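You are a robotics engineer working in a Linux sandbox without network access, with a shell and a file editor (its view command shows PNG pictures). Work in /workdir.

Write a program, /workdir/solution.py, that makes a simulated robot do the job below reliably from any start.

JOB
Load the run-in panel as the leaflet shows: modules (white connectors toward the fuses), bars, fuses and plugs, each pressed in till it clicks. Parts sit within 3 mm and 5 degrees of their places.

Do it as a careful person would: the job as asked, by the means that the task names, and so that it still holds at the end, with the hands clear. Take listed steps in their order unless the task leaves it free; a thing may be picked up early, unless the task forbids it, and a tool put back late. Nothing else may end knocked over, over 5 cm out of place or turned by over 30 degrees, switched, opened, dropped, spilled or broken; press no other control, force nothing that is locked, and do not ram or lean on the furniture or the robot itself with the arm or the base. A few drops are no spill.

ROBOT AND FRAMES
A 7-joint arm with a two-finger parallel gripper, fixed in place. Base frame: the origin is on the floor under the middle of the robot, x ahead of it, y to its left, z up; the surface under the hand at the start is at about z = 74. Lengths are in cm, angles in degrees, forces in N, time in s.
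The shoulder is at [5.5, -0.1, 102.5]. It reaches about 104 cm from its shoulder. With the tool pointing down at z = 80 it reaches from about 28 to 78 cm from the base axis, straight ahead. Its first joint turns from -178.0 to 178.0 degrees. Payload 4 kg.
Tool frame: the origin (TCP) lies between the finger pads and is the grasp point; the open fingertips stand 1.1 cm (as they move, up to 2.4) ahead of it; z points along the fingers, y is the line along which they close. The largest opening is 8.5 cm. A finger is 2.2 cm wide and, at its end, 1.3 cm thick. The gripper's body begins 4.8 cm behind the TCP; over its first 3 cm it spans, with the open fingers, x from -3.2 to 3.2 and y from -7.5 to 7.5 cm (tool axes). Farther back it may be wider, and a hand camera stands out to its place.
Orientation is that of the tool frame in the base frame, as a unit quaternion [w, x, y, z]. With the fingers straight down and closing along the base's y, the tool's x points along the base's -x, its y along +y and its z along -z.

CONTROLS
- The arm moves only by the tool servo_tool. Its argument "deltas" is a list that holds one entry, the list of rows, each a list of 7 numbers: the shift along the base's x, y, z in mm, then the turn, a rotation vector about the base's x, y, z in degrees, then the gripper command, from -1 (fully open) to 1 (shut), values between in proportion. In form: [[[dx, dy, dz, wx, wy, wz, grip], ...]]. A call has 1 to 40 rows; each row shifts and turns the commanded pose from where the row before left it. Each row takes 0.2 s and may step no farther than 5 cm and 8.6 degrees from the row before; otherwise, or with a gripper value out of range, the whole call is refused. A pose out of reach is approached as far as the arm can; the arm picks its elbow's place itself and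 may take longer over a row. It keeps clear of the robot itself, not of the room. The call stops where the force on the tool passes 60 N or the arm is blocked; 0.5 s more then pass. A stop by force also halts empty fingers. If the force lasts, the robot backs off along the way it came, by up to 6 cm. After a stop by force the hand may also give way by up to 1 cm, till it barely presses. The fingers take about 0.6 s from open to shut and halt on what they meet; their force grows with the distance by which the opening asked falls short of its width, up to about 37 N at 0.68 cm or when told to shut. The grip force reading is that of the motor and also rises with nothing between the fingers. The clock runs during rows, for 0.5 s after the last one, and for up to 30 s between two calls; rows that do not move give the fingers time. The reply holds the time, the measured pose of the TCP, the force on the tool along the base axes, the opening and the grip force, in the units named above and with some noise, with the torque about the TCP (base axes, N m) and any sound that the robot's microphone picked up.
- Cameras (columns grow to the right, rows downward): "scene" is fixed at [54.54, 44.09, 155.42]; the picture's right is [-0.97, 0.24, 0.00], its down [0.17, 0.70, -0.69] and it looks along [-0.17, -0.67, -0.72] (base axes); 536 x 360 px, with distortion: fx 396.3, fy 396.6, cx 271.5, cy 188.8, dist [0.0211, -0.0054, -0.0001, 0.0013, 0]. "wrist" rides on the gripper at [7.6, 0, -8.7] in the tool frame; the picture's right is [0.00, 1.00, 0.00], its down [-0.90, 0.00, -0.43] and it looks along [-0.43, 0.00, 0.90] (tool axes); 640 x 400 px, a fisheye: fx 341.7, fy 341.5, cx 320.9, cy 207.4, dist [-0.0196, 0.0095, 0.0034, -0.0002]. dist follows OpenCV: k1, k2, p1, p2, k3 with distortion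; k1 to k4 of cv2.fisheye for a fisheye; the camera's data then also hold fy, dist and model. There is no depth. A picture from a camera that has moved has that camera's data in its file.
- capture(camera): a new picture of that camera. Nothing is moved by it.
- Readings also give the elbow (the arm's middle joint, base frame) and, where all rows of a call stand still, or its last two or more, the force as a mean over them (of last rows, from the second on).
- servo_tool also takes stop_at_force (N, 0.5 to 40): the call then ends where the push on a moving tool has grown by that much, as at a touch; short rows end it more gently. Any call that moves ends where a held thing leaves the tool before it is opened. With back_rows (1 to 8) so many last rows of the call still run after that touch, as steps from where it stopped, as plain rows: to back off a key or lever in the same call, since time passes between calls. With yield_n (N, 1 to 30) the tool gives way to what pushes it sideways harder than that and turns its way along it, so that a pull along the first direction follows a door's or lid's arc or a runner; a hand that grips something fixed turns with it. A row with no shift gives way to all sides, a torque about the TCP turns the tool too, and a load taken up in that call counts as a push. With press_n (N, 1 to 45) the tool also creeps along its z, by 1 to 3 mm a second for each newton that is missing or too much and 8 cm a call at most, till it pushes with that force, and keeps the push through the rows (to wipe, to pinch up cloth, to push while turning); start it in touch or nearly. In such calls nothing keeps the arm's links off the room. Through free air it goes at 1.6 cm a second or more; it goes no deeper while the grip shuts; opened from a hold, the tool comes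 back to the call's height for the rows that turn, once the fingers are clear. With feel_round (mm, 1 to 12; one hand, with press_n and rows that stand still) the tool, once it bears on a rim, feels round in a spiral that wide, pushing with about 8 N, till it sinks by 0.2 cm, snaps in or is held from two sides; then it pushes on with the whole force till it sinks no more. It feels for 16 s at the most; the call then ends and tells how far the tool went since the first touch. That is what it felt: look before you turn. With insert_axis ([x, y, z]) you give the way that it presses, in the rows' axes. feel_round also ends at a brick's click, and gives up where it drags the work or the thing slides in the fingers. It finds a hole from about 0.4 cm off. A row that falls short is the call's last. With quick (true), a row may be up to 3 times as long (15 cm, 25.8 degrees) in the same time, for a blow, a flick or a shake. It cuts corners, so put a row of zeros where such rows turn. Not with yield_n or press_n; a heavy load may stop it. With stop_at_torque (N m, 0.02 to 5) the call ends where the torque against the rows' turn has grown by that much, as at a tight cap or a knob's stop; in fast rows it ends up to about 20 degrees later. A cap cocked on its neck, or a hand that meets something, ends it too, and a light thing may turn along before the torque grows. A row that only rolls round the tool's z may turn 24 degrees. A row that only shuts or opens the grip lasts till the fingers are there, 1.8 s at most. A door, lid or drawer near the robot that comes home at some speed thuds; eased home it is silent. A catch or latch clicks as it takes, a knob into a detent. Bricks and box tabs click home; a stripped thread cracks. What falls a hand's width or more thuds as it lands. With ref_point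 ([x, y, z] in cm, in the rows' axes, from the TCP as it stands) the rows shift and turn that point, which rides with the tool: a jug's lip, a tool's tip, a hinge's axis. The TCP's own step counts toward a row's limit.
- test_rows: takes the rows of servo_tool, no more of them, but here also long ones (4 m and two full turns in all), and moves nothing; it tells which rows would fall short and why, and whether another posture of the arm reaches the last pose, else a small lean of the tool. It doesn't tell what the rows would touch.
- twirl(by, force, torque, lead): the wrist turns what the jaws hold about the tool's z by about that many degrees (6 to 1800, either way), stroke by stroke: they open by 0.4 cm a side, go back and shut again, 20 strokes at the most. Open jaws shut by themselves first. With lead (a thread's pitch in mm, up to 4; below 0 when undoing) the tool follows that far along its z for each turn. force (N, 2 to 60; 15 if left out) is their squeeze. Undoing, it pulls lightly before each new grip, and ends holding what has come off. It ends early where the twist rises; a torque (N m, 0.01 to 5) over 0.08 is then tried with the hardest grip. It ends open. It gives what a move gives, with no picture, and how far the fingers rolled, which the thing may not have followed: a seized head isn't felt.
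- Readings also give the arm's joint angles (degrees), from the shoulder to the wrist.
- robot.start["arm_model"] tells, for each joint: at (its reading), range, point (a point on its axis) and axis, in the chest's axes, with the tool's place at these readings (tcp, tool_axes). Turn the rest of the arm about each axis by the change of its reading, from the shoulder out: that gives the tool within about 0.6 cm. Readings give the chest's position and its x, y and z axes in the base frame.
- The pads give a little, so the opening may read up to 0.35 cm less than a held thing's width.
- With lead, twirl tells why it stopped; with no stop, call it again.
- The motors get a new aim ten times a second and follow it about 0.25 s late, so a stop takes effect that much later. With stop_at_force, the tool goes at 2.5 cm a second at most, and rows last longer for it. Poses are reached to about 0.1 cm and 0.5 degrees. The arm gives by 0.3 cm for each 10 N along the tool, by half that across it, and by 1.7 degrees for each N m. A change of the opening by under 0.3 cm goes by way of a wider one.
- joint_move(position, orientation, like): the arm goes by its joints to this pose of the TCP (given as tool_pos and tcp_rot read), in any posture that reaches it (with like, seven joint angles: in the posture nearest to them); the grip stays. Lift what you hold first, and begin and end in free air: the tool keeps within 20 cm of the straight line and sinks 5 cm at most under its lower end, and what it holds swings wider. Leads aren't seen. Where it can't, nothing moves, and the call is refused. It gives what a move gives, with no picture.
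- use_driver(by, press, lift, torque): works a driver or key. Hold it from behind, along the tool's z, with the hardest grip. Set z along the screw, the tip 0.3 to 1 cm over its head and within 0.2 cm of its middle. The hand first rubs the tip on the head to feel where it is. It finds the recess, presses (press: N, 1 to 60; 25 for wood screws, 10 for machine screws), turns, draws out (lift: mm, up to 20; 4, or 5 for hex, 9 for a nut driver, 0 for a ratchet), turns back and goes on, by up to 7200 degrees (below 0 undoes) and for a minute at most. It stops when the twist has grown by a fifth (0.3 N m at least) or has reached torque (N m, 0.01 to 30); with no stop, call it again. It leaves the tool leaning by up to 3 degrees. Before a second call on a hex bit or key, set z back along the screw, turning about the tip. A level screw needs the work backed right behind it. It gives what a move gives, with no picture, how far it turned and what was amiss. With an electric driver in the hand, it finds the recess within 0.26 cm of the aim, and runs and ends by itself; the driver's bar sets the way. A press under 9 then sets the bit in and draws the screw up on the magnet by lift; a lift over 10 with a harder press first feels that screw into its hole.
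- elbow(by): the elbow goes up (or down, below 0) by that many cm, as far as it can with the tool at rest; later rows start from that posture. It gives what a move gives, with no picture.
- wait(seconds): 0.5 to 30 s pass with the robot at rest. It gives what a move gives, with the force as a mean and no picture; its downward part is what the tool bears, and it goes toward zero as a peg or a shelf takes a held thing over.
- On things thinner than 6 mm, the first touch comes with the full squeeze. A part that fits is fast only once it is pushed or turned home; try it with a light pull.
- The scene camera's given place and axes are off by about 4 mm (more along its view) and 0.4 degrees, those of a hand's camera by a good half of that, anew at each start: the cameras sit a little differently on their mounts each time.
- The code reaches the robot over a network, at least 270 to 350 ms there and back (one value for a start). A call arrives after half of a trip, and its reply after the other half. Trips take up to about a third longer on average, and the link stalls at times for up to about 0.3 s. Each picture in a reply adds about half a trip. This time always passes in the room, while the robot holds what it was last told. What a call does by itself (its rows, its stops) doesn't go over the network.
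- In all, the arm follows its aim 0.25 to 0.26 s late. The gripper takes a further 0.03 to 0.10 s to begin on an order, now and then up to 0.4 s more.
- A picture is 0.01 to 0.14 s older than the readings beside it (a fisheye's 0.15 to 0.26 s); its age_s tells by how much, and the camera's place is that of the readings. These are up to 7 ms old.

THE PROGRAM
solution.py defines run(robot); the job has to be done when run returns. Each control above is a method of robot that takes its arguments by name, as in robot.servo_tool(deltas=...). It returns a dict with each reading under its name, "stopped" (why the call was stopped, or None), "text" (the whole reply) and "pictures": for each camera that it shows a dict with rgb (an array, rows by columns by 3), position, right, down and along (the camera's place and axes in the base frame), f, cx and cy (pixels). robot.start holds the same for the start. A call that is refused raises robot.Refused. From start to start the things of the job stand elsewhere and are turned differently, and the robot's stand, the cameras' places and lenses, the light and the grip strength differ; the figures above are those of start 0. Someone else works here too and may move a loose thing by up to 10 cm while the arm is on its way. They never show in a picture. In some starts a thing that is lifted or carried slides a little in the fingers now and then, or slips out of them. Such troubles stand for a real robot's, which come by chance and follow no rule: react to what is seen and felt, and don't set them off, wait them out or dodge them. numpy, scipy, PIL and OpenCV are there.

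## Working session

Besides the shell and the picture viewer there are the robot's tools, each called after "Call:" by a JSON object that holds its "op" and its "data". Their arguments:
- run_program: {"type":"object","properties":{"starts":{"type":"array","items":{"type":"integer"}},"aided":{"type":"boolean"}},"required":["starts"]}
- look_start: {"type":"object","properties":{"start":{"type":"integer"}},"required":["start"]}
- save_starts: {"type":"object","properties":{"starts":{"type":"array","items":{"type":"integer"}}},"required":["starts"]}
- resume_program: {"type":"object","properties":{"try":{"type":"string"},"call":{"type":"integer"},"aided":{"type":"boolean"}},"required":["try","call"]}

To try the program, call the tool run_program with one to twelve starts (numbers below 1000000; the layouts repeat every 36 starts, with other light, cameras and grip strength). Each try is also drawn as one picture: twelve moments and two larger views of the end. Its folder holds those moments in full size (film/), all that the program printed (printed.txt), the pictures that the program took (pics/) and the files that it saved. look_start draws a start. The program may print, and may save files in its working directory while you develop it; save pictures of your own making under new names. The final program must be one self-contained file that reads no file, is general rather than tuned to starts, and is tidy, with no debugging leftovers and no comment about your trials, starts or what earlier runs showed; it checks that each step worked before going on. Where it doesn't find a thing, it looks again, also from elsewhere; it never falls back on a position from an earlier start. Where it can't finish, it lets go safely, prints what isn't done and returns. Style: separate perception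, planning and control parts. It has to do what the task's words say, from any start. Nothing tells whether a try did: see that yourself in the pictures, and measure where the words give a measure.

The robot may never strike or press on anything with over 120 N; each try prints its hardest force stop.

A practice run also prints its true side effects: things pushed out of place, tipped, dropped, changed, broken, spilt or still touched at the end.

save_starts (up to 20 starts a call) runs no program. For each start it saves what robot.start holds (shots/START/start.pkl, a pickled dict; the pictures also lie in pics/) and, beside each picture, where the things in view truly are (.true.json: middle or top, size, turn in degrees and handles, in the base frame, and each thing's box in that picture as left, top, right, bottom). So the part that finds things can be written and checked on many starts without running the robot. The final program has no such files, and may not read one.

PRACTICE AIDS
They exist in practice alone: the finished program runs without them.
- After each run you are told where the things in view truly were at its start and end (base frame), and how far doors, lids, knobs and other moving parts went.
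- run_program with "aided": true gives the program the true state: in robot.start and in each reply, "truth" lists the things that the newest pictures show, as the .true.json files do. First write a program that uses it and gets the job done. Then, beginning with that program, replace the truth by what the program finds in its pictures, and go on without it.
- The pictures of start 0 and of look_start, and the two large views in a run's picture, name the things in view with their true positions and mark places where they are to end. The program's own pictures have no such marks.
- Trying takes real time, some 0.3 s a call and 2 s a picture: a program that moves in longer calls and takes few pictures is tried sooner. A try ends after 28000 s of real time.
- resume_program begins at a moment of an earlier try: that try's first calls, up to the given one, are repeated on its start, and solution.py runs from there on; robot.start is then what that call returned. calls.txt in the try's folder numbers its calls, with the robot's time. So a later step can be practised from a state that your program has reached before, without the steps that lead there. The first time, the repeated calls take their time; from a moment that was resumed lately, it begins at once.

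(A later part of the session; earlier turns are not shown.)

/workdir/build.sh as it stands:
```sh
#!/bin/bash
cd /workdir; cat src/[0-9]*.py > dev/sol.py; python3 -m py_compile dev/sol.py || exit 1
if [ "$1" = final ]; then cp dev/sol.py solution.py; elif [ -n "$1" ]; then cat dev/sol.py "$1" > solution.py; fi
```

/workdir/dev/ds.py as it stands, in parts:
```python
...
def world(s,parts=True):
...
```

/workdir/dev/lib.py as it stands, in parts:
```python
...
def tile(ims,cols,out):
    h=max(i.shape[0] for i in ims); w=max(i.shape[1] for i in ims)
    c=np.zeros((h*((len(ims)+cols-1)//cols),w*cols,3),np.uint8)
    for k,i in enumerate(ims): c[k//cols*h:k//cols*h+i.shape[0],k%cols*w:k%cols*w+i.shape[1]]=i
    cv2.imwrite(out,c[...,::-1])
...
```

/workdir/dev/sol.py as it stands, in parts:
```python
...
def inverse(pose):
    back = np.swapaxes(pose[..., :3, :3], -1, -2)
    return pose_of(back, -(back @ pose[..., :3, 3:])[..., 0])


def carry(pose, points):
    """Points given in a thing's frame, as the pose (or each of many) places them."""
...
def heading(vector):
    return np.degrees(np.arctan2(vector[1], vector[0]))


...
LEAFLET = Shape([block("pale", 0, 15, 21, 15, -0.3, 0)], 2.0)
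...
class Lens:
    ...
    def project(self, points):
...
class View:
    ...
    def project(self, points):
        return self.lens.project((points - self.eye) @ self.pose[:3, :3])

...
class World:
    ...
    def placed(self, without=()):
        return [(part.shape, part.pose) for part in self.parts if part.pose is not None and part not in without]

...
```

```bash
cd /workdir && cat src/75_grasps.py src/80_arm.py src/85_scout.py
```

```text
# =============================================================================
# Planning: how to take a part and where to bring it
# =============================================================================

HOVER = 5.0
# How much wider than the part the fingers open on each side, with room to spare and without.
ROOMY, SNUG = 0.65, 0.28
STEEPEST = 62


class Grasps:
    """The ways to hold a kind of part by one pair of its faces, as poses of the tool in the part's frame."""

    def __init__(self, shape, axis, box, penalty):
        low, high = np.reshape(box, (3, 2)).T
        self.width, middle, size = (high - low)[axis], (low + high) / 2, np.delete(high - low, axis)
        face = np.insert(lattice(*((np.arange(12) - 5.5) / 12 * side for side in size)), axis, 0, 1)
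        jaw, step = np.eye(3)[axis], np.clip(size.min() / 6, 0.1, 0.2)
        poses, costs, groups = [], [], []
        for group, angle in enumerate(np.arange(0, 360, 7.5)):
            along = turn(jaw * angle) @ np.roll(jaw, 1)
            axes = np.array([np.cross(jaw, along), jaw, along])
            side, _, depth = axes @ face.T
            half = side.max() + 0.8
            tips = lattice(spread(-half, half, max(step, half / 10)), [0],
                           spread(depth.min() + 0.1, min(depth.max() + 1.0, depth.min() + 3.2), step))
            touching = (np.abs(side - tips[:, :1]) < PAD_HALF_WIDTH) & (depth < tips[:, 2:])
            area = touching.mean(1) * size.prod()
            keep = area > min(0.25, 0.15 * size.prod())
            contact = touching[keep] @ face / touching[keep].sum(1)[:, None]
            poses.append(pose_of(axes.T, middle + (tips[keep] - Z * fingertip(self.width)) @ axes))
            costs.append(penalty + 3 * (1 - np.sqrt(area[keep] / min(size.prod(), 2.2 * size.min())).clip(0, 1))
                         + 0.4 * length(contact) + 0.15 * np.abs(tips[keep, 0]))
            groups.append(np.full(keep.sum(), group))
        pads = self.pads(0.2) * [1, 1.01, 1]
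        clear = np.concatenate([shape.depth(carry(batch, pads)).max(1) < 0 for batch in poses])
        self.poses, self.costs, self.groups = (np.concatenate(each)[clear] for each in (poses, costs, groups))

    def pads(self, spare):
        """The rims of both pads, over the way that they go from so much wider than the part until they hold it."""
        tip = fingertip(self.width)
        across = spread(self.width / 2 + 0.02, self.width / 2 + spare + 1.3, 0.6)
        across = np.r_[across, -across]
        return np.vstack([lattice(spread(-PAD_HALF_WIDTH, PAD_HALF_WIDTH, 0.3), across, [tip]),
                          lattice((-PAD_HALF_WIDTH, PAD_HALF_WIDTH), across, tip - np.array([0.4, 0.9, 1.5, 2.4]))])


class Goal(NamedTuple):
    """A pose to bring a part to, the seat if it is one, and what it costs to go on from there."""

    pose: np.ndarray
    seat: Seat = None
    cost: float = 0.0


@dataclass
class Move:
    """A part's way from where it lies to a seat, or to a spot on the bench where it can be taken anew."""

    cost: float
    part: Part
    grasp: np.ndarray
    width: float
    spare: float
    goal: np.ndarray
    seat: Seat


def above(tool, height=HOVER):
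    """The tool drawn back the most upright way along which the fingers pass the faces that they are to hold."""
    return shifted(tool, height * unit(Z - tool[..., :3, 1] * tool[..., 2:3, 1]))


class Planner:
    """Chooses grasps that leave room for the hand, and that the arm can reach, at both ends of a move."""

    GOOD = 4.5

    def __init__(self, world, kinematics):
        self.world, self.kinematics = world, kinematics
        self.grasps, self.hand = {}, None
        self.palm, self.wrist = Shape(PALM_BOXES, 9).surface(1.2), Shape(WRIST_BOXES, 9).surface(2.4)
        self.failed = []

    def _grasps(self, part):
        if part.kind not in self.grasps:
            self.grasps = {part.kind: [Grasps(part.shape, *hold) for hold in part.kind.holds]}
        return self.grasps[part.kind]

    @staticmethod
    def _pad_costs(grasps, chosen, pose, terrain, clearance):
        """What the chosen grasps cost with the part at a pose, by the tool's lean and the room for the pads."""
        tools = pose @ grasps.poses[chosen]
        lean = angle_between(tools[:, :3, 2], -Z)
        costs, spares = np.full(len(tools), np.inf), np.full(len(tools), SNUG)
        left = np.nonzero((lean < STEEPEST) & (np.abs(tools[:, 2, 1]) < 0.72))[0]
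        for spare, margin, cost in ((SNUG, 0.1, 0.7), (SNUG, 0.3, 0.35), (ROOMY, 0.3, 0)):
            if len(left):
                left = left[terrain.room(tools[left], grasps.pads(spare), margin) > clearance]
                costs[left], spares[left] = cost + 0.5 * (lean[left] / 45) ** 2, spare
        return costs, spares

    def hand_costs(self, tools, gap, terrain):
        """What it costs to have the hand at these poses and above them; infinite where it can't be."""
        costs = 1.5 * self.kinematics.solve(above(tools), tools)[1]
        links = Shape(finger_boxes(gap)[2:], 9).surface(0.7)
        for cloud, margin, least in ((links, 0.3, 0.1), (self.palm, 0.8, 0.4), (self.wrist, 1.6, 0.6)):
            left = np.nonzero(np.isfinite(costs))[0]
            if len(left):
                room = terrain.room(tools[left], cloud, margin)
                costs[left] += np.where(room > least, 0.5 * ramp(room, least + 1, least), np.inf)
        for tool in self.failed:
            near = (length(tools[:, :3, 3] - tool[:3, 3]) < 2) & (np.einsum("nij,ij->n", tools[:, :3, :3], tool[:3, :3]) > 2.9)
            costs += 1.5 * near
        return costs

    def _best_move(self, part, start, goals, terrain):
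        """The cheapest move of a part from a pose to any of the goals, or None."""
        best = None
        for grasps in self._grasps(part):
            # A thin part is taken with the pads right down on the ground.
            costs, spares = self._pad_costs(grasps, slice(None), start, terrain, 0.02 if part.kind is FUSE else 0.12)
            takes = np.nonzero(np.isfinite(costs))[0]
            for goal, seat, onward in goals if len(takes) else []:
                total = onward + (grasps.costs + costs)[takes] + self._pad_costs(grasps, takes, goal, terrain, 0.14)[0]
                order = np.argsort(total)[:np.isfinite(total).sum()]
                order = order[np.unique(grasps.groups[takes[order]], return_index=True)[1]]
                if not len(order):
                    continue
                chosen, total = np.tile(takes[order], 2), np.tile(total[order], 2)
                poses = grasps.poses[chosen] @ pose_of(turn(Z * np.repeat([[0], [180]], len(order), 0)))
                for pose in (start, goal):
                    total += self.hand_costs(pose @ poses, grasps.width + 2 * SNUG, terrain)
                if self.hand is not None and start is part.pose:
                    total += 0.08 * (3 - np.einsum("nij,ij->n", (start @ poses)[:, :3, :3], self.hand[:3, :3]))
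                i = total.argmin()
                if total[i] < (best.cost if best else np.inf):
                    best = Move(total[i], part, poses[i], grasps.width, spares[chosen[i]], goal, seat)
        return best

    def _free_spots(self, terrain, near):
        """Places on the bench with room around them, the handiest first and each well away from the others."""
        bench = self.world.bench
        plan = Plan(bench, (BENCH_X[0] + 8, BENCH_X[1] - 8), (BENCH_Y[0] + 5, 26), 1.0)
        free = sum(terrain.under(plan.points, margin) < bench[2, 3] + 0.05 for margin in (3.5, 4.5, 5.5, 7))
        reach = length((plan.points - self.kinematics.shoulder)[..., :2])
        scores = np.where(free > 0, 30 + free - ((reach - 48) / 12) ** 2 - length(plan.points - near) / 15, 0)
        return [plan.points[cell] for cell in itertools.islice(plan.peaks(scores, 8, 0.1), 4)]

    def _lying(self, part, up, spot, terrain):
        """Poses in which the part would lie on a spot with a direction of its frame up."""
        rotations = turn(Z * np.arange(0, 360, 30)[:, None]) @ upended(up)
        poses = pose_of(rotations, spot - rotations @ part.shape.centre)
        poses = shifted(poses, Z * (spot[2] - carry(poses[0], part.shape.outline)[:, 2].min()))
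        on_bench = carry(inverse(self.world.bench) @ poses, part.shape.outline)[..., 1].min(1) > BENCH_Y[0] + 2
        return poses[on_bench & (terrain.room(poses, part.shape.outline, 1.2) > -0.05)]

    def aside(self, part, seats=()):
        """A move to a free spot from which the part gets to a seat, or else lies nearer to upright; or None."""
        terrain, kind = self.world.terrain([part]), part.kind
        spots = self._free_spots(terrain, part.centre())
        for rest, up in enumerate(kind.rests[:kind.stable]):
            for spot in spots:
                poses = self._lying(part, up, spot, terrain)
                move = self._best_move(part, part.pose, [Goal(twin) for pose in poses for twin in kind.twins(pose)], terrain)
                if move is None:
                    continue
                onward = [self._best_move(part, pose, seats, terrain) for pose in poses] if seats else []
                goals = [Goal(twin, None, then.cost) for pose, then in zip(poses, onward) for twin in kind.twins(pose)
                         if then and then.cost < self.GOOD - 0.3]
                best = self._best_move(part, part.pose, goals, terrain)
                if best or not seats or part.pose[2, :3] @ kind.rests[0] < up @ kind.rests[0] - 0.6:
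                    return best or move
        return None

    def has_room(self, move, goal):
        """Whether the hand can bring the part to a goal as it now holds it."""
        tool, terrain = (goal @ move.grasp)[None], self.world.terrain([move.part])
        pads = Shape(finger_boxes(move.width + 0.04)[:2], 9).surface(0.3)
        return terrain.room(tool, pads, 0)[0] > -0.05 and np.isfinite(self.hand_costs(tool, move.width, terrain)[0])

    def put_away(self, move):
        """A pose on a free spot in which the hand can set down the part that it holds; or None."""
        terrain, kind = self.world.terrain([move.part]), move.part.kind
        for up, spot in itertools.product(kind.rests[:kind.stable], self._free_spots(terrain, move.goal[:3, 3])):
            poses = np.array([twin for pose in self._lying(move.part, up, spot, terrain) for twin in kind.twins(pose)]).reshape(-1, 4, 4)
            tools = shifted(poses @ move.grasp, Z * 0.5)
            costs = self.hand_costs(tools, move.width, terrain) + angle_between(tools[:, :3, 2], -Z) / 30 if len(poses) else []
            if np.isfinite(costs).any():
                return poses[np.argmin(costs)]
        return None

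    def next_move(self, parts, seats, hand=None):
        """The move that best serves to get one of the parts to one of the seats, with the hand at a pose; or None."""
        self.hand = hand
        goals = [Goal(twin, seat) for seat in seats for twin in seat.kind.twins(seat.pose)]
        moves = [self._best_move(part, part.pose, goals, self.world.terrain([part])) for part in parts]
        direct = min(filter(None, moves), key=lambda move: move.cost, default=None)
        if direct and direct.cost < self.GOOD:
            return direct
        return next(filter(None, (self.aside(part, goals) for part in parts)), direct)
# =============================================================================
# Control: the arm
# =============================================================================

class Arm:
    """Sends moves to the robot and keeps its latest readings, and the pose that it was last told to take."""

    STIFFNESS = 2.6  # N per mm

    def __init__(self, robot):
        self.robot, self.grip, self.sounds = robot, -1.0, []
        self._note(robot.start)
        self.aim = self.pose

    def _note(self, reply):
        w, x, y, z = reply["tcp_rot"]
        self.pose = pose_of(Rotation.from_quat([x, y, z, w]).as_matrix(), reply["tool_pos"])
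        self.joints, self.force = np.array(reply["joint angles"]), np.array(reply["contact_force"])
        self.gap, self.stopped = reply["finger_gap"], reply["stopped"]
        self.sounds += re.findall(r"snap|click|pop", " ".join(re.findall(r"heard:.*", reply["text"])))

    def _servo(self, shift=(0, 0, 0), rotvec=(0, 0, 0), count=1, **options):
        """Shifts and turns the aim in so many equal rows; tells whether nothing stopped it."""
        start, shift, rotvec = self.aim, np.array(shift, float), np.array(rotvec, float)
        row = [*(10 * shift / count).tolist(), *(rotvec / count).tolist(), self.grip]
        for done in range(0, count, 40):
            self._note(self.robot.servo_tool(deltas=[[row] * min(40, count - done)], **options))
            if self.stopped:
                break
        share = np.clip((self.pose - start)[:3, 3] @ shift / (shift @ shift + 1e-9), 0, 1) if self.stopped else 1
        self.aim = pose_of(turn(share * rotvec) @ start[:3, :3], start[:3, 3] + share * shift)
        if "feel_round" in options or gap_between(self.aim, self.pose)[0] > 0.5:
            self.aim = self.pose
        return not self.stopped

    def jump(self, pose, joints):
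        """Goes to a pose by the joints; tells whether it got there."""
        x, y, z, w = Rotation.from_matrix(pose[:3, :3]).as_quat().tolist()
        try:
            self._note(self.robot.joint_move(position=pose[:3, 3].tolist(), orientation=[w, x, y, z], like=joints.tolist()))
        except self.robot.Refused:
            self.stopped = None
            return False
        self.aim = self.pose if self.stopped else pose
        return not self.stopped

    def shift(self, shift, rotvec=(0, 0, 0), step=2.5, **options):
        """Moves in a straight line, by `step` cm a row; tells whether nothing stopped it."""
        count = int(max(np.linalg.norm(shift) / step, np.linalg.norm(rotvec) / 5)) + 1
        return self._servo(shift, rotvec, count, **options)

    def glide(self, pose, **options):
        return self.shift((pose - self.aim)[:3, 3], rotvec_of(pose[:3, :3] @ self.aim[:3, :3].T), **options)

    def settle(self, pose):
        """Glides to a pose through what should be free air; tells whether it got there."""
        for _ in range(2):
            if not self.glide(pose, step=0.5, stop_at_force=6):
                break
            distance, angle = gap_between(pose, self.pose)
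            if distance < 0.13 and angle < 0.6:
                return True
            self.aim = self.pose
        return False

    def ease_off(self):
        """Rises until the tool hardly presses any more."""
        for _ in range(4):
            if self.force[2] < 2:
                break
            self._servo(Z * (self.force[2] - 0.7) / self.STIFFNESS / 10)

    def feel_round(self, force, width):
        """Presses down and feels round for a hole, within so many mm."""
        self._servo(count=3, press_n=force, feel_round=width, insert_axis=[0, 0, -1])

    def open_to(self, gap):
        grip = float(np.clip(1 - gap / 4.26, -1, 1))
        if grip != self.grip:
            self.grip = grip
            self._servo()

    def photo(self, camera, mount=None):
        picture = self.robot.capture(camera=camera)["pictures"][camera]
        return View(picture, self.pose, self.gap, mount) if camera == "wrist" else View(picture)


# =============================================================================
# Control: looking around
# =============================================================================

class Trouble(Exception):
    """A step didn't work."""


class Scout:
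    """Moves the hand through free air and gathers what its camera shows."""

    def __init__(self, robot):
        self.arm, self.kinematics = Arm(robot), Kinematics(robot.start)
        pictures = robot.start["pictures"]
        self.first = [View(pictures["wrist"], self.arm.pose), View(pictures["scene"])]
        self.router = Router(self.kinematics, inverse(self.arm.pose) @ self.first[0].given)
        self.mount = np.eye(4)
        self.terrain = Terrain(pose_of(None, Z * BENCH_HEIGHT)).walled([(-FAR, FAR, -FAR, FAR, 22)])

    def _go(self, pose, joints):
        """Goes to a stop, in shorter legs where the robot refuses a long one; tells whether it got there."""
        for longest in (FAR, 50, 20):
            change = np.abs(joints - self.arm.joints).max()
            legs = np.linspace(self.arm.joints, joints, 2 + int(change / longest))[1:]
            if all(self.arm.jump(*leg) for leg in zip([*self.kinematics.forward(legs)[:-1], pose], legs)):
                return True
            if self.arm.stopped:
                break
        return False

    def travel(self, goal, joints, load=NO_LOAD):
        """Brings the hand to a pose, with about these joint angles; tells whether it got there."""
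        for tried in range(2):
            routes = self.router.routes(self.terrain, (self.arm.pose, self.arm.joints), (goal, joints), load)
            route = next(itertools.islice(routes, 2 * tried, None), None)
            if route and all(self._go(*stop) for stop in route):
                return True
            if not route or self.arm.stopped:
                break
        return False

    def photo(self):
        return self.arm.photo("wrist", self.mount)

    def look(self, target, distance, along=-Z, right=None):
        """A list with a view of the target, or an empty one where the hand can't get there."""
        for pose, posture in self.router.viewpoints(self.terrain, self.arm.joints, target, distance, along, right)[:16:4]:
            if self.travel(pose, posture):
                return [self.photo()]
        return []

    def find_panel(self):
        """The panel's rough pose, from the first pictures or else from a look around."""
        plan = Plan(pose_of(None, Z * (BENCH_HEIGHT + BOARD_HEIGHT)), (-30, 100), (-100, 100), 0.8)
        views = self.first
        for bearing in (0, -45, 45, -90, 90, None):
            panel = find_panel(views, plan, np.arange(0, 360, 5))
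            if panel is not None:
                return panel
            if bearing is not None:
                views = views + self.look(turn(Z * bearing) @ (45 * X) + Z * BENCH_HEIGHT, 48)
        raise Trouble("the panel wasn't found")

    def measure_panel(self, panel):
        """The panel's exact pose and the views that gave it; calibrates the hand's camera on the way."""
        views = []
        for side in (Y, X, -Y, -X):
            along, right = panel[:3, :3] @ unit(0.45 * side - Z), panel[:3, :3] @ np.cross(side, Z)
            views += self.look(carry(panel, PANEL.centre) - 3 * panel[:3, :3] @ side, 25, along, right)
        panel = find_panel(views, Plan(panel, (-28, 28), (-28, 28), 0.25), np.r_[-8:9, 176:185:4])
        if panel is None or len(views) < 3:
            raise Trouble("the panel wasn't seen well enough")
        panel, self.mount = calibrate(panel, views)
        return panel, views

    def survey(self, panel, spots):
        """Views of these spots of the bench."""
        return [view for x, y in spots for view in self.look(carry(panel, [x, y, -BOARD_HEIGHT]), 33)]

    def look_twice(self, target, distance):
        """Views of the target from two sides."""
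        outward = unit((target - self.kinematics.shoulder) * [1, 1, 0])
        return [view for side in (-1, 1)
                for view in self.look(target, distance, unit(0.4 * side * np.cross(Z, outward) + 0.15 * outward - Z))]
```

```bash
cd /workdir && cat src/90_job.py dev/hooks.py dev/x_log.py dev/rec.py dev/evs.py dev/ds.py dev/t11.py dev/t12.py dev/dv.py
```

```text
# =============================================================================
# Control: handling one part
# =============================================================================

class Handler:
    """Takes a part, brings it to its goal and lets go of it, checking each step."""

    def __init__(self, scout, world, planner):
        self.scout, self.arm, self.world, self.planner = scout, scout.arm, world, planner
        self.held = None

    def hover(self, tool, load=NO_LOAD):
        """Brings the hand to a place above this pose."""
        self.scout.terrain = self.world.terrain()
        joints, strain = self.scout.kinematics.solve(above(tool)[None], tool[None])
        if not (np.isfinite(strain[0]) and self.scout.travel(above(tool), joints[0], load)):
            self.planner.failed.append(tool)
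            raise Trouble("the hand couldn't get there")

    def take(self, move):
        """Goes down from above the part, grips it and lifts it."""
        arm, part = self.arm, move.part
        tool = part.pose @ move.grasp
        arm.open_to(move.width + 2 * move.spare)
        if arm.settle(above(tool, 1.5 + min(part.shape.radius, 1.5))):
            arm.glide(above(tool, 0.5), step=0.5, stop_at_force=5)
        if not arm.stopped:
            # A thin part needs all of its height, so the pads feel for the ground beside it.
            arm.glide(above(tool, -0.12 if part.kind is FUSE else 0), step=0.08, stop_at_force=2.5)
        if gap_between(tool, arm.pose)[0] > 0.3:
            self.planner.failed.append(tool)
            raise Trouble("the fingers met something on their way down")
        arm.ease_off()
        arm.open_to(0)
        if not self.holds(move):
            self.planner.failed.append(tool)
            raise Trouble("the fingers didn't close on it as they should")
        # The pads have drawn it to their middle and squared it up.
        slip = (arm.pose[:3, 3] - tool[:3, 3]) @ tool[:3, :3] * [1, 0, 1]
        move.grasp = move.grasp @ pose_of(None, slip)
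        part.pose, part.views = None, []
        self.held = move
        arm.glide(above(arm.pose), step=1.0)
        self.check_hold(move)

    def holds(self, move):
        return -0.5 < self.arm.gap - move.width < 0.2

    def check_hold(self, move):
        if not self.holds(move):
            raise Trouble("it slipped out of the fingers")

    def bring(self, move):
        """Carries the part to just above its goal, and finds out how the fingers hold it by then."""
        part = move.part
        self.hover(move.goal @ move.grasp, carry(inverse(move.grasp), part.shape.outline))
        self.check_hold(move)
        self.line_up(move)

    def line_up(self, move):
        part, arm = move.part, self.arm
        clearance = part.kind.entry if move.seat else 0
        free = arm.settle(shifted(move.goal @ move.grasp, Z * (clearance + 1.2)))
        self.check_hold(move)
        pose, share = in_hand(part, arm.pose @ inverse(move.grasp), self.scout.photo())
        if share < 0.25 or not free:
            raise Trouble("it isn't held as it should be")
        move.grasp = inverse(pose) @ arm.pose
        if move.seat and not self.planner.has_room(move, move.goal):
            raise Trouble("it has slid too far in the fingers")
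        arm.settle(shifted(move.goal @ move.grasp, Z * (clearance + 0.4)))

    def latched(self):
        """Whether the last thing heard from a latch is that it took."""
        return [sound for sound in self.arm.sounds if sound != "thud"][-1:] in (["snap"], ["click"])

    def insert(self, move):
        """Presses the part that the fingers hold into its seat."""
        arm = self.arm

        def height():
            return (arm.pose @ inverse(move.grasp))[2, 3] - move.goal[2, 3]

        arm.sounds.clear()
        for attempt in range(3):
            if attempt:
                arm.shift(Z * (move.part.kind.entry + 1.0 - height()))
                self.line_up(move)
            arm.shift(-Z * (height() + 0.35), step=0.1, stop_at_force=6)
            if not self.latched() and height() < 0.6 * move.part.kind.entry:
                arm.shift(-Z * 1.0, step=0.1, stop_at_force=18)
            if not self.latched() and height() > 0.2 and attempt:
                arm.feel_round(15, 4)
            self.check_hold(move)
            if self.latched() or height() < 0.2:
                return
        raise Trouble("it doesn't go in")

    def set_down(self, move):
        self.arm.glide(shifted(move.goal @ move.grasp, -Z * 0.3), step=0.1, stop_at_force=2.5)

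    def let_go(self, move):
        """Opens the fingers a little and draws them clear."""
        arm = self.arm
        arm.ease_off()
        move.part.pose, self.held = arm.pose @ inverse(move.grasp), None
        arm.open_to(move.width + 2 * (SNUG if move.seat else ROOMY))
        arm.shift(Z * 1.5, step=0.4)
        arm.shift(Z * (HOVER - 1.5))
        arm.open_to(FULL_GAP)

    def press(self, part, seat):
        """Presses on a part in its seat with the shut fingertips; tells whether it clicked home."""
        arm, terrain = self.arm, self.world.terrain([part])
        axes = seat.pose[:3, :3] @ turn(Z * np.arange(0, 360, 45)[:, None]) @ DOWN
        tools = pose_of(axes, carry(seat.pose, part.kind.press) + Z * fingertip(0))
        costs = self.planner.hand_costs(tools, 0, terrain) + np.abs(np.sin(np.radians(np.arange(0, 360, 45))))
        costs[terrain.room(tools, Shape(finger_boxes(0)[:2], 9).surface(0.3), 0.1) < 0] += 9
        tool = tools[np.argmin(costs)]
        self.hover(tool)
        arm.open_to(0)
        arm.settle(above(tool, part.kind.entry + 0.5))
        arm.glide(above(tool, -1.0), step=0.12, stop_at_force=20)
        arm.glide(above(tool))
        arm.open_to(FULL_GAP)
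        return self.latched()


# =============================================================================
# Control: the job
# =============================================================================

class Job:
    """Surveys the bench and works through the leaflet's steps."""

    ATTEMPTS = 14

    def __init__(self, robot):
        self.scout = Scout(robot)
        self.arm, self.world, self.seats = self.scout.arm, None, []

    def survey(self):
        scout = self.scout
        panel = scout.find_panel()
        scout.terrain = wary_terrain(bare_terrain(panel, scout.kinematics.shoulder))
        panel, views = scout.measure_panel(panel)
        views += scout.survey(panel, SURVEY_SPOTS)
        panel, scout.mount = calibrate(panel, views)
        bench = shifted(panel, -Z * BOARD_HEIGHT)
        self.world = World(panel, find_racks(bench, views), find_leaflet(bench, views + scout.first[1:]),
                           scout.kinematics.shoulder)
        self.seats = read_labels(panel, views[:4])
        self.world.search(views)
        self.planner = Planner(self.world, scout.kinematics)
        self.handler = Handler(scout, self.world, self.planner)

    def find(self, part, near=None):
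        """Looks for a lost part: round where it last was, then all over the bench."""
        scout, world = self.scout, self.world
        part.pose, part.seat, part.views = None, None, []
        scout.terrain = world.terrain().walled([(-FAR, FAR, -FAR, FAR, 4.5)])
        if near is not None:
            near = np.r_[near[:2], world.bench[2, 3] + 1]
            world.search(scout.look_twice(near, 25), near, 16)
        for spots in (SURVEY_SPOTS, OTHER_SPOTS):
            if part.pose is None:
                world.search(scout.survey(world.panel, spots))

    def approach(self, parts, seats):
        """Brings the hand over one of the parts and checks from there how it lies; gives the move, or None to try anew."""
        move = self.planner.next_move(parts, seats, self.arm.pose)
        if move is None:
            raise Trouble("there is no way to take it")
        part = move.part
        self.handler.hover(part.pose @ move.grasp)
        if not self.world.confirm(part, self.scout.photo()):
            self.find(part, part.centre())
            return None
        move = self.planner.next_move([part], seats, self.arm.pose)
        distance, angle = gap_between(above(part.pose @ move.grasp), self.arm.pose) if move else (FAR, 0)
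        return move if distance < 3 and angle < 20 else None

    def carry_out(self, move):
        handler, part = self.handler, move.part
        handler.take(move)
        handler.bring(move)
        if move.seat:
            handler.insert(move)
        else:
            handler.set_down(move)
        handler.let_go(move)
        if move.seat:
            part.pose = move.goal
            if not (handler.latched() or handler.press(part, move.seat)):
                raise Trouble("it didn't click")
            if not self.world.sits(part, move.goal, [self.scout.photo()]):
                raise Trouble("it doesn't sit in its place")
            part.seat = move.seat

    def recover(self, move):
        """After a step that failed: frees the hand, draws it clear and looks for the part again."""
        arm, handler = self.arm, self.handler
        if handler.held and handler.holds(move):
            arm.shift(Z * 3)
            move.goal, move.seat = self.planner.put_away(move), None
            if move.goal is not None:
                handler.hover(move.goal @ move.grasp, carry(inverse(move.grasp), move.part.shape.outline))
                arm.shift(-Z * (HOVER + 2), step=0.3, stop_at_force=3)
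            handler.let_go(move)
        else:
            arm.open_to(max(arm.gap + 0.6, min(move.width + 2 * move.spare, 6)))
            arm.glide(above(arm.pose, 4), step=1.0)
            arm.open_to(FULL_GAP)
        handler.held = None
        self.find(move.part, carry(arm.pose, Z * 2))

    def load(self, kind, colour):
        """Gets one more part of this kind and colour into its seat."""
        why = "it wasn't found"
        for _ in range(self.ATTEMPTS):
            loose = [part for part in self.world.parts if (part.kind, part.colour) == (kind, colour) and not part.seat]
            if all(part.pose is None for part in loose):
                self.find(loose[0])
            parts, move = [part for part in loose if part.pose is not None], None
            if not parts:
                break
            try:
                move = self.approach(parts, self.empty_seats(kind, colour))
                if move:
                    self.carry_out(move)
                    if move.part.seat:
                        return
            except Trouble as trouble:
                why = str(trouble)
                print(f"{loose[0].name}: {why}; trying again")
                if move:
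                    self.recover(move)
                else:
                    self.find(parts[0], parts[0].centre())
        raise Trouble(f"{loose[0].name}: {why}")

    def empty_seats(self, kind, colour):
        filled = [part.seat for part in self.world.parts]
        return [seat for seat in self.seats if (seat.kind, seat.colour) == (kind, colour) and seat not in filled]

    def withdraw(self):
        self.arm.shift(Z * 8)


def run(robot):
    job = Job(robot)
    try:
        job.survey()
        for kind, colours in STEPS:
            for colour in colours:
                job.load(kind, colour)
    except Trouble as trouble:
        print(f"Stopped: {trouble}")
    job.withdraw()
    missing = [part.name for part in job.world.parts if not part.seat] if job.world else ["everything"]
    print("Not done: " + ", ".join(missing) if missing else "The panel is loaded.")
"""Wraps the program's functions so that a run logs what it saw and decided (dev only)."""
import numpy as np, time, pickle, builtins, resource
def install(G,R):
    np.set_printoptions(suppress=True,precision=2,linewidth=200)
    ev=open('ev.pkl','ab'); S={}
    def rel(a,b):
        d=G['inverse'](a)@b; return f"{d[:3,3].round(2)} {G['rotvec_of'](d[:3,:3]).round(1)}"
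    def loc(p):
        W=S.get('W'); return (G['carry'](G['inverse'](W.panel),p)).round(1) if W else p
    def dump(tag,part,pose,view,**k): pickle.dump(dict(tag=tag,n=getattr(view,'n',None),kind=part.kind.name,colour=part.colour,pose=pose,mount=G['inverse'](view.given)@view.pose,**k),ev); ev.flush()
    def wrap(owner,name,after=None,before=None):
        f=owner[name] if isinstance(owner,dict) else getattr(owner,name)
        def g(*a,**k):
            b=before(*a,**k) if before else None; t=time.process_time(); r=f(*a,**k)
            if after: after(r,b,time.process_time()-t,*a,**k)
            return r
        owner.__setitem__(name,g) if isinstance(owner,dict) else setattr(owner,name,g)
    def tag(r,b,t,*a,**k): r.n=R.n
    wrap(G['Arm'],'photo',tag)
    def searched(r,b,t,W,views,*a):
        S['W']=W; R.say(f'  SEARCH {t:.0f}s',[(p.name,loc(p.centre()).tolist()) if p.pose is not None else 'LOST '+p.name for p in b] if len(b)<8 else ['LOST '+p.name for p in b if p.pose is None])
        for p in b:
            if p.pose is not None and len(b)<8: dump('found',p,p.pose,p.views[0])
    wrap(G['World'],'search',searched,lambda W,*a:[p for p in W.parts if p.pose is None])
    def confirmed(r,b,t,W,p,v):
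        sh=G['support'](p.shape,p.pose,[v]); R.say(f'  CONFIRM {p.name} {r} {rel(b,p.pose)} share {sh:.2f} up {p.pose[2,:3].round(2)} {t:.1f}s'); dump('confirm' if r else 'NOconfirm',p,p.pose,v)
    wrap(G['World'],'confirm',confirmed,lambda W,p,v:p.pose)
    def planned(m,b,t,P,parts,seats,hand=None):
        pickle.dump(dict(tag='world',n=R.n,panel=P.world.panel,leaflet=P.world.leaflet,racks=[(G['RACKS'].index(a),q) for a,q in P.world.racks],poses=[p.pose for p in P.world.parts],colour=parts[0].colour,seats=[s.pose for s in seats],hand=hand),ev); ev.flush()
        if m is None: return R.say(f'  PLAN none {parts[0].name} {t:.1f}s')
        lean=[round(float(G['angle_between']((q@m.grasp)[:3,2],-G['Z']))) for q in (m.part.pose,m.goal)]
        R.say(f'  PLAN {m.part.name} at {loc(m.part.centre())} -> {"seat" if m.seat else "ASIDE"} {loc(m.goal[:3,3])} cost {m.cost:.1f} w {m.width:.1f} spare {m.spare} lean {lean} {t:.1f}s')
    wrap(G['Planner'],'next_move',planned)
    def held(r,b,t,p,pose,v):
        ax=v.tool[:3,:3]; c=p.shape.centre
        R.say(f"  INHAND {p.name} share {r[1]:.2f} d {((G['carry'](r[0],c)-G['carry'](pose,c))@ax).round(2)} rot {(G['rotvec_of'](r[0][:3,:3]@pose[:3,:3].T)@ax).round(1)}"); dump('inhand',p,r[0],v,prior=pose)
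    wrap(G,'in_hand',held)
    def sits(r,b,t,W,p,seat,views):
        q=G['fit'](p.shape,seat,views,(.3,.3,.05,1,1,4),.3); R.say(f"  SITS {p.name} {r} {rel(seat,q)} share {G['support'](p.shape,q,views):.2f}"); dump('sits' if r else 'NOsits',p,seat,views[0])
    wrap(G['World'],'sits',sits)
    def inserted(r,b,t,H,m): R.say(f"  INSERTED {m.part.name} {rel(m.goal,H.arm.pose@G['inverse'](m.grasp))} {H.arm.sounds}")
    wrap(G['Handler'],'insert',inserted)
    def say(*a): R.say('  PRINT',*a); builtins.print(*a)
    G['print']=say
def finish(R): R.say(f'END cpu {time.process_time():.0f}s mem {resource.getrusage(0).ru_maxrss/1e3:.0f}MB real {time.time()-R.t0:.0f}s')


# ---- development logging ----
import sys, time, pickle, traceback; sys.path.insert(0,'/workdir/dev')
from rec import Rec
import hooks
_run = run
def run(robot):
    robot = Rec(robot); hooks.install(globals(), robot)
    try: _run(robot)
    except Exception:
        robot.say(traceback.format_exc()); raise
    finally: hooks.finish(robot)
"""Recording proxy: logs every call and reply, and saves views with the tool pose."""
import pickle,time,numpy as np
class Rec:
    def __init__(s,robot):
        s.r=robot; s.start=robot.start; s.Refused=robot.Refused; s.n=0; s.log=open('log.txt','a'); s.pk=open('rec.pkl','ab'); s.t0=time.time(); s.truth=robot.start.get('truth')
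        pickle.dump(('start',{},robot.start),s.pk); s.pk.flush()
    def say(s,*a): print(*a,file=s.log,flush=True)
    def __getattr__(s,name):
        def call(**kw):
            s.n+=1
            try: r=getattr(s.r,name)(**kw)
            except s.Refused as e:
                s.say(f'#{s.n} {name} REFUSED {str(e)[:200]}'); pickle.dump((name,kw,str(e)),s.pk); s.pk.flush(); raise
            pickle.dump((name,kw,r),s.pk); s.pk.flush()
            if r.get('truth'): s.truth=r['truth']
            if name=='capture': s.say(f'#{s.n} capture {kw["camera"]} real={time.time()-s.t0:.0f}')
            elif name=='test_rows': s.say(f'#{s.n} test_rows',r['text'][:300])
            else:
                extra=[l[:90] for l in r['text'].split('\n') if not l.startswith(('t:','tool_pos','tcp_rot','contact_f','torque','finger_','joint','elbow','chest'))]
                o={k:v for k,v in kw.items() if k not in('deltas','position','orientation','like')}
                d=np.sum(kw['deltas'][0],0)[:3].round(1).tolist() if 'deltas' in kw else np.round(np.array(r['joint angles'])-kw['like']).astype(int).tolist() if 'like' in kw else ''
                s.say(f"#{s.n} {name[:5]} {d} {o or ''} t={r['t']} p={r['tool_pos']} F={r['contact_force']} gap={r['finger_gap']}",np.round(r['joint angles']).astype(int).tolist() if name=='joint_move' else '',extra or '')
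            return r
        return call
def records(path):
    f=open(path,'rb')
    while True:
        try: yield pickle.load(f)
        except EOFError: return
from ds import *
def events(run): return list(records(run+'/ev.pkl'))
def all_views(run,mount=None):
    vs={}; n=-1
    for name,k,r in records(run+'/rec.pkl'):
        n+=1
        if isinstance(r,str): continue
        if name=='start': start=r
        if 'tool_pos' in r: last=r
        if name=='capture' and k['camera']=='wrist': vs[n]=View(r['pictures']['wrist'],pose_r(last),last['finger_gap'],mount); vs[n].truth=r.get('truth')
    return start,vs
KINDS={k.name:k for k in (MODULE,BAR,FUSE,PLUG)}
from dv import *
from rec import records
import os
def pose_r(r):
    w,x,y,z=r['tcp_rot']; return pose_of(Rotation.from_quat([x,y,z,w]).as_matrix(),r['tool_pos'])
def views_of(run,mount=None):
    vs=[]; truth={}
    for n,k,r in records(run+'/rec.pkl'):
        if isinstance(r,str): continue
        if n=='start': start=r
        if 'tool_pos' in r: last=r
        if n=='capture' and k['camera']=='wrist': vs.append(View(r['pictures']['wrist'],pose_r(last),last['finger_gap'],mount))
        for t in r.get('truth') or []: truth[(t['name'],tuple(t['centre']))]=t
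    return start,vs,list(truth.values())
SURV={int(d.split('start')[1]):d for d in sorted(glob.glob('/workdir/runs/00[7-9]_start*'))}
def data(s):
    run=SURV[s]; c=run+'/cal.pkl'
    start,vs,truth=views_of(run)
    if not os.path.exists(c):
        P=find_panel(vs[:4],Plan(pose_of(None,Z*75.42),(0,80),(-70,60),.4),np.r_[225,270]); P,M=calibrate(P,vs); pickle.dump((P,M),open(c,'wb'))
    P,M=pickle.load(open(c,'rb'))
    for v in vs: v.remount(M)
    if not truth: truth=json.load(open(f'/workdir/shots/{s}/pics/000_scene.true.json'))['things']
    return start,P,vs,truth
NAME={'plug-in module':'module','hold-down bar':'bar','fuse':'fuse','supply link':'plug','loopback plug':'plug'}
def world(s,parts=True):
    st,P,vs,tr=data(s); f=SURV[s]+'/fix.pkl'
    if not os.path.exists(f):
        B=shifted(P,-Z*1.4); pickle.dump(([(RACKS.index(a),b) for a,b in find_racks(B,vs)],find_leaflet(B,vs+[View(st['pictures']['scene'])])),open(f,'wb'))
    R,L=pickle.load(open(f,'rb')); K=Kinematics(st)
    W=World(P,[(RACKS[i],p) for i,p in R],L,K.shoulder)
    if parts:
        for p,q in zip(W.parts,pickle.load(open(SURV[s]+'/parts.pkl','rb'))): p.pose=q
    return st,W,vs,tr
def compare(p,tr):
    c=p.centre(); ts=[t for t in tr if NAME.get(t['name'])==p.kind.name]
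    t=min(ts,key=lambda t:np.linalg.norm(t['centre']-c)); d=c-t['centre']; tilt=angle_between(p.pose[:3,2],Z)
    m=360 if p.kind is MODULE else 180
    dy=(heading(p.pose[:3,0])-t['yaw']+m/2)%m-m/2 if t['tilt']<50 else (heading(p.pose[:3,1])-90-t['yaw']+90)%180-90
    return d,dy,tilt-t['tilt'],t
from t12 import *
for s in map(int,sys.argv[1:]):
    st,W,vs,tr=world(s); seats=read_labels(W.panel,vs); P=Planner(W,Kinematics(st)); t=time.time(); o=f'{s}:'
    for kind,cols in STEPS:
        for col in cols:
            for k in range(4):
                parts=[p for p in W.parts if p.kind is kind and p.colour==col and p.seat is None]
                free=[x for x in seats if x.kind is kind and x.colour==col and not any(p.seat is x for p in W.parts)]
                m=P.next_move(parts,free)
                if m is None:
                    o+=f' {col[:2]}:NONE'; p=parts[0]
                    if os.environ.get('WHY'): o+=f'\n  at {carry(inverse(W.panel),p.centre()).round(1)} up {p.pose[2,:3].round(2)}'+why(P,p,p.pose,W.terrain([p]))+f'\n  seat {carry(inverse(W.panel),free[0].pose[:3,3]).round(1)}'+why(P,p,free[0].pose,W.terrain([p]))+'\n'
                if m is None: parts[0].seat=free[0]; parts[0].pose=free[0].pose; break
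                l=[angle_between((q@m.grasp)[:3,2],-Z) for q in (m.part.pose,m.goal)]
                if m.cost>2 or not m.seat or kind is FUSE: o+=f' {col[:2]}{"" if m.seat else "*"}:{m.cost:.1f}/w{m.width:.1f}/{l[0]:.0f},{l[1]:.0f}'
                m.part.pose=m.goal; m.part.seat=m.seat
                if m.seat: break
    print(o,f'{time.time()-t:.0f}s',flush=True)
from ds import *
import sol
def why(P,part,pose,terrain):
    o=''
    for g in P._grasps(part):
        c,sp=P._pad_costs(g,slice(None),pose,terrain,0.02 if part.kind is FUSE else .12); k=np.nonzero(np.isfinite(c))[0]
        o+=f'\n     w{g.width:.1f} n={len(g.poses)} pads ok {len(k)}'
        if not len(k): continue
        order=k[np.argsort((c+g.costs)[k])]; order=order[np.unique(g.groups[order],return_index=True)[1]]
        for sgn in (0,180):
            T=pose@g.poses[order]@pose_of(turn(Z*sgn)); ik=np.isfinite(P.kinematics.solve(above(T),T)[1]); h=P.hand_costs(T,g.width+.56,terrain)
            o+='\n       '+' '.join(f"{angle_between(t[:3,2],-Z):.0f}:"+('IK' if not i else 'x' if not np.isfinite(x) else f'{x+y:.1f}') for t,i,x,y in zip(T,ik,h,(c+g.costs)[order]))
    return o
if __name__=='__main__':
  ims=[]
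  for a in sys.argv[1:]:
    s,name=a.split(':'); s=int(s)
    st,W,vs,tr=world(s); seats=read_labels(W.panel,vs); P=Planner(W,Kinematics(st))
    for p in W.parts:
        if p.colour==name: break
        p.pose=None
    for p in W.parts:
        if p.colour==name:
            T=W.terrain([p]); goals=[(t,x) for x in seats if x.colour==name for t in x.kind.twins(x.pose)]
            m=P._best_move(p,p.pose,goals,T)
            if m is None or m.cost>P.GOOD:
                print(a,'at',carry(inverse(W.panel),p.centre()).round(1),'r',length((p.centre()-P.kinematics.shoulder)[:2]).round(0),'up',p.pose[2,:3].round(2),why(P,p,p.pose,T))
                ims+=[label(draw(v,[(p.shape,p.pose)],size=14,n=300),f'{s} {p.name}') for v in sharpest(vs,p.centre(),1)]
  tile(ims,6,'v/a.png')
import sys,json,glob,pickle,time; sys.path.insert(0,'/workdir/dev')
import numpy as np, cv2
from sol import *
from lib import tile
from PIL import Image
np.set_printoptions(suppress=True,precision=3,linewidth=200)
CAM_AXES=np.array([[0,1,0],[-.9025,0,-.4307],[-.4307,0,.9025]]).T
def lv(png,gap=8.5,mount=None):
    p=json.load(open(png[:-4]+'.json')); p['rgb']=np.array(Image.open(png).convert('RGB'))
    v=View(p,None,gap,mount)
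    if 'wrist' in png: v.tool=v.given@inverse(pose_of(CAM_AXES,[7.57,0,-8.72]))
    return v
def draw(v,items,centre=None,size=8,n=300):
    """items: (shape,pose[,colour])"""
    if centre is None: centre=carry(items[0][1],items[0][0].centre)
    z=unit(centre-v.eye); D=np.linalg.norm(centre-v.eye); x=unit(np.cross(v.pose[:3,1],z)); y=np.cross(z,x)
    g=(np.arange(n)+.5)/n*size-size/2
    im=lookup(v.rgb,v.project(centre+g[None,:,None]*x+g[:,None,None]*y),cv2.INTER_CUBIC).copy()
    for it in items:
        sh,pose=it[:2]; pts=carry(pose,Edges(sh,pose,v).points); d=pts-v.eye; k=D/(d@z)
        q=np.round(np.stack([d@x*k,d@y*k],1)/size*n+n/2-.5).astype(int); q=q[(q>=0).all(1)&(q<n-1).all(1)]
        for a,b in ((0,0),(0,1),(1,0)): im[q[:,1]+a,q[:,0]+b]=it[2] if len(it)>2 else (0,255,255)
    return im
def label(im,t): cv2.putText(im,t,(2,12),0,.42,(255,255,0),1); return im
```

```bash
cd /workdir && sed -i 's/goals=\[(t,x) for x in seats/goals=[Goal(t,x) for x in seats/' dev/t12.py && ./build.sh && OMP_NUM_THREADS=1 python3 dev/t12.py 7:orange 17:pink 25:white 1:pink 4:metal 7:white 14:yellow 14:white 2>&1 | cut -c1-220; grep -h "gap=0\.[0-9]" runs/010_start*/log.txt | sed 's/.*gap=/gap=/' | cut -c1-60 | sort | uniq -c | sort -rn | head -20
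```

```text
7:orange at [21.5  1.8 -0.6] r 54.0 up [ 0.88  0.32 -0.34] 
     w1.9 n=18544 pads ok 0
     w0.5 n=10460 pads ok 0
     w1.9 n=20632 pads ok 0
17:pink at [22.   1.4 -0.8] r 45.0 up [ 0.96  0.26 -0.09] 
     w1.9 n=18544 pads ok 0
     w0.5 n=10460 pads ok 0
     w1.9 n=20632 pads ok 0
25:white at [-9.5 37.3  0.1] r 79.0 up [-0. -0.  1.] 
     w1.5 n=13518 pads ok 0
     w3.1 n=12690 pads ok 961
       60:IK 52:IK 45:IK 37:IK 30:IK 22:IK 15:IK 7:IK 0:IK 8:IK 15:IK 23:IK 30:IK 38:IK 45:IK 53:IK 60:IK
       60:IK 52:IK 45:IK 37:IK 30:IK 22:IK 15:IK 7:IK 0:IK 8:IK 15:IK 23:IK 30:IK 38:IK 45:IK 53:IK 60:IK
1:pink at [44.2 29.8 -1.2] r 82.0 up [ 1.  0. -0.] 
     w1.9 n=18544 pads ok 433
       60:IK 53:IK 45:IK 38:IK 30:IK 23:IK 15:IK 8:IK 0:IK 7:IK 15:IK 22:IK 30:x 37:x 45:x 52:x 60:x
       60:IK 53:IK 45:IK 38:IK 30:IK 23:IK 15:IK 8:IK 0:IK 7:IK 15:IK 22:IK 30:x 37:x 45:x 52:x 60:x
     w0.5 n=10460 pads ok 0
     w1.9 n=20632 pads ok 346
       60:IK 53:IK 45:IK 38:IK 30:IK 23:IK 15:IK 8:IK 0:IK 7:IK 15:IK 22:IK 30:IK 37:3.3 45:3.4 52:3.5 60:x
       60:IK 53:IK 45:IK 38:IK 30:IK 23:IK 15:IK 8:IK 0:IK 7:IK 15:IK 22:IK 30:IK 37:3.3 45:3.7 52:x 60:x
7:white at [34.5  3.9 -0.6] r 61.0 up [ 1.  0. -0.] 
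     w1.5 n=13518 pads ok 0
     w3.1 n=12690 pads ok 7
       23:4.2 15:3.9 0:2.6
       23:4.2 15:3.9 0:2.6
      1 gap=0.0 [-44, 35, -1, 100, 1, 45, 87] 
      1 gap=0.0 [-34, 30, 1, 112, -1, 38, -100] 
      1 gap=0.0 [-33, 36, 2, 83, -4, 68, -38] 
      1 gap=0.0 [-32, 40, 3, 86, -6, 61, -36] ['stopped: the held th
      1 gap=0.0 [-26, 28, 2, 104, 0, 48, -81] ['heard: thud', 'stopp
      1 gap=0.0 [-26, 24, 3, 100, 0, 56, -81] 
```

View /workdir/v/a.png

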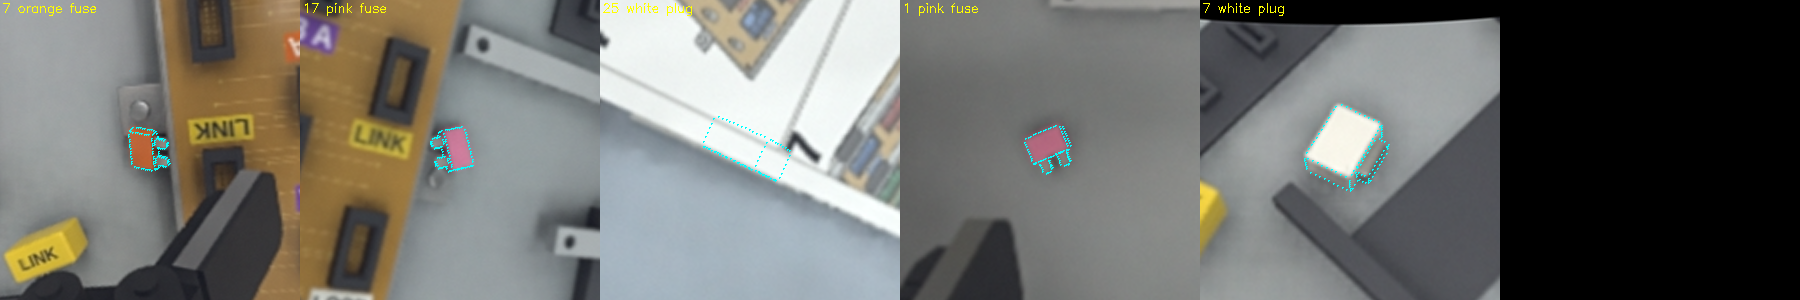

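```bash
cd /workdir && cat > dev/t16.py <<'E'
from ds import *
s=int(sys.argv[1]); st,W,vs,tr=world(s)
print(carry(inverse(W.panel),W.leaflet[:3,3]), heading((inverse(W.panel)@W.leaflet)[:3,0]))
for t in tr:
    if 'leaf' in t['name'] or 'plug' == t['name'][-4:]: print(t['name'],carry(inverse(W.panel),t['centre']),t.get('yaw'),t.get('tilt'))
ims=[]
for v in vs[4:]:
    im=v.rgb.copy()
    for sh,p in [(LEAFLET,W.leaflet)]+W.placed():
        q=v.project(carry(p,sh.edge_points)).round().astype(int); q=q[(q>=0).all(1)&(q[:,0]<639)&(q[:,1]<399)]
        im[q[:,1],q[:,0]]=(255,0,255); im[q[:,1]+1,q[:,0]]=(255,0,255)
    ims.append(im)
tile(ims,3,'v/a.png')
E
OMP_NUM_THREADS=1 python3 dev/t16.py 25
```

```text
[12.   25.25 -1.1 ] -3.0000000000000044
```

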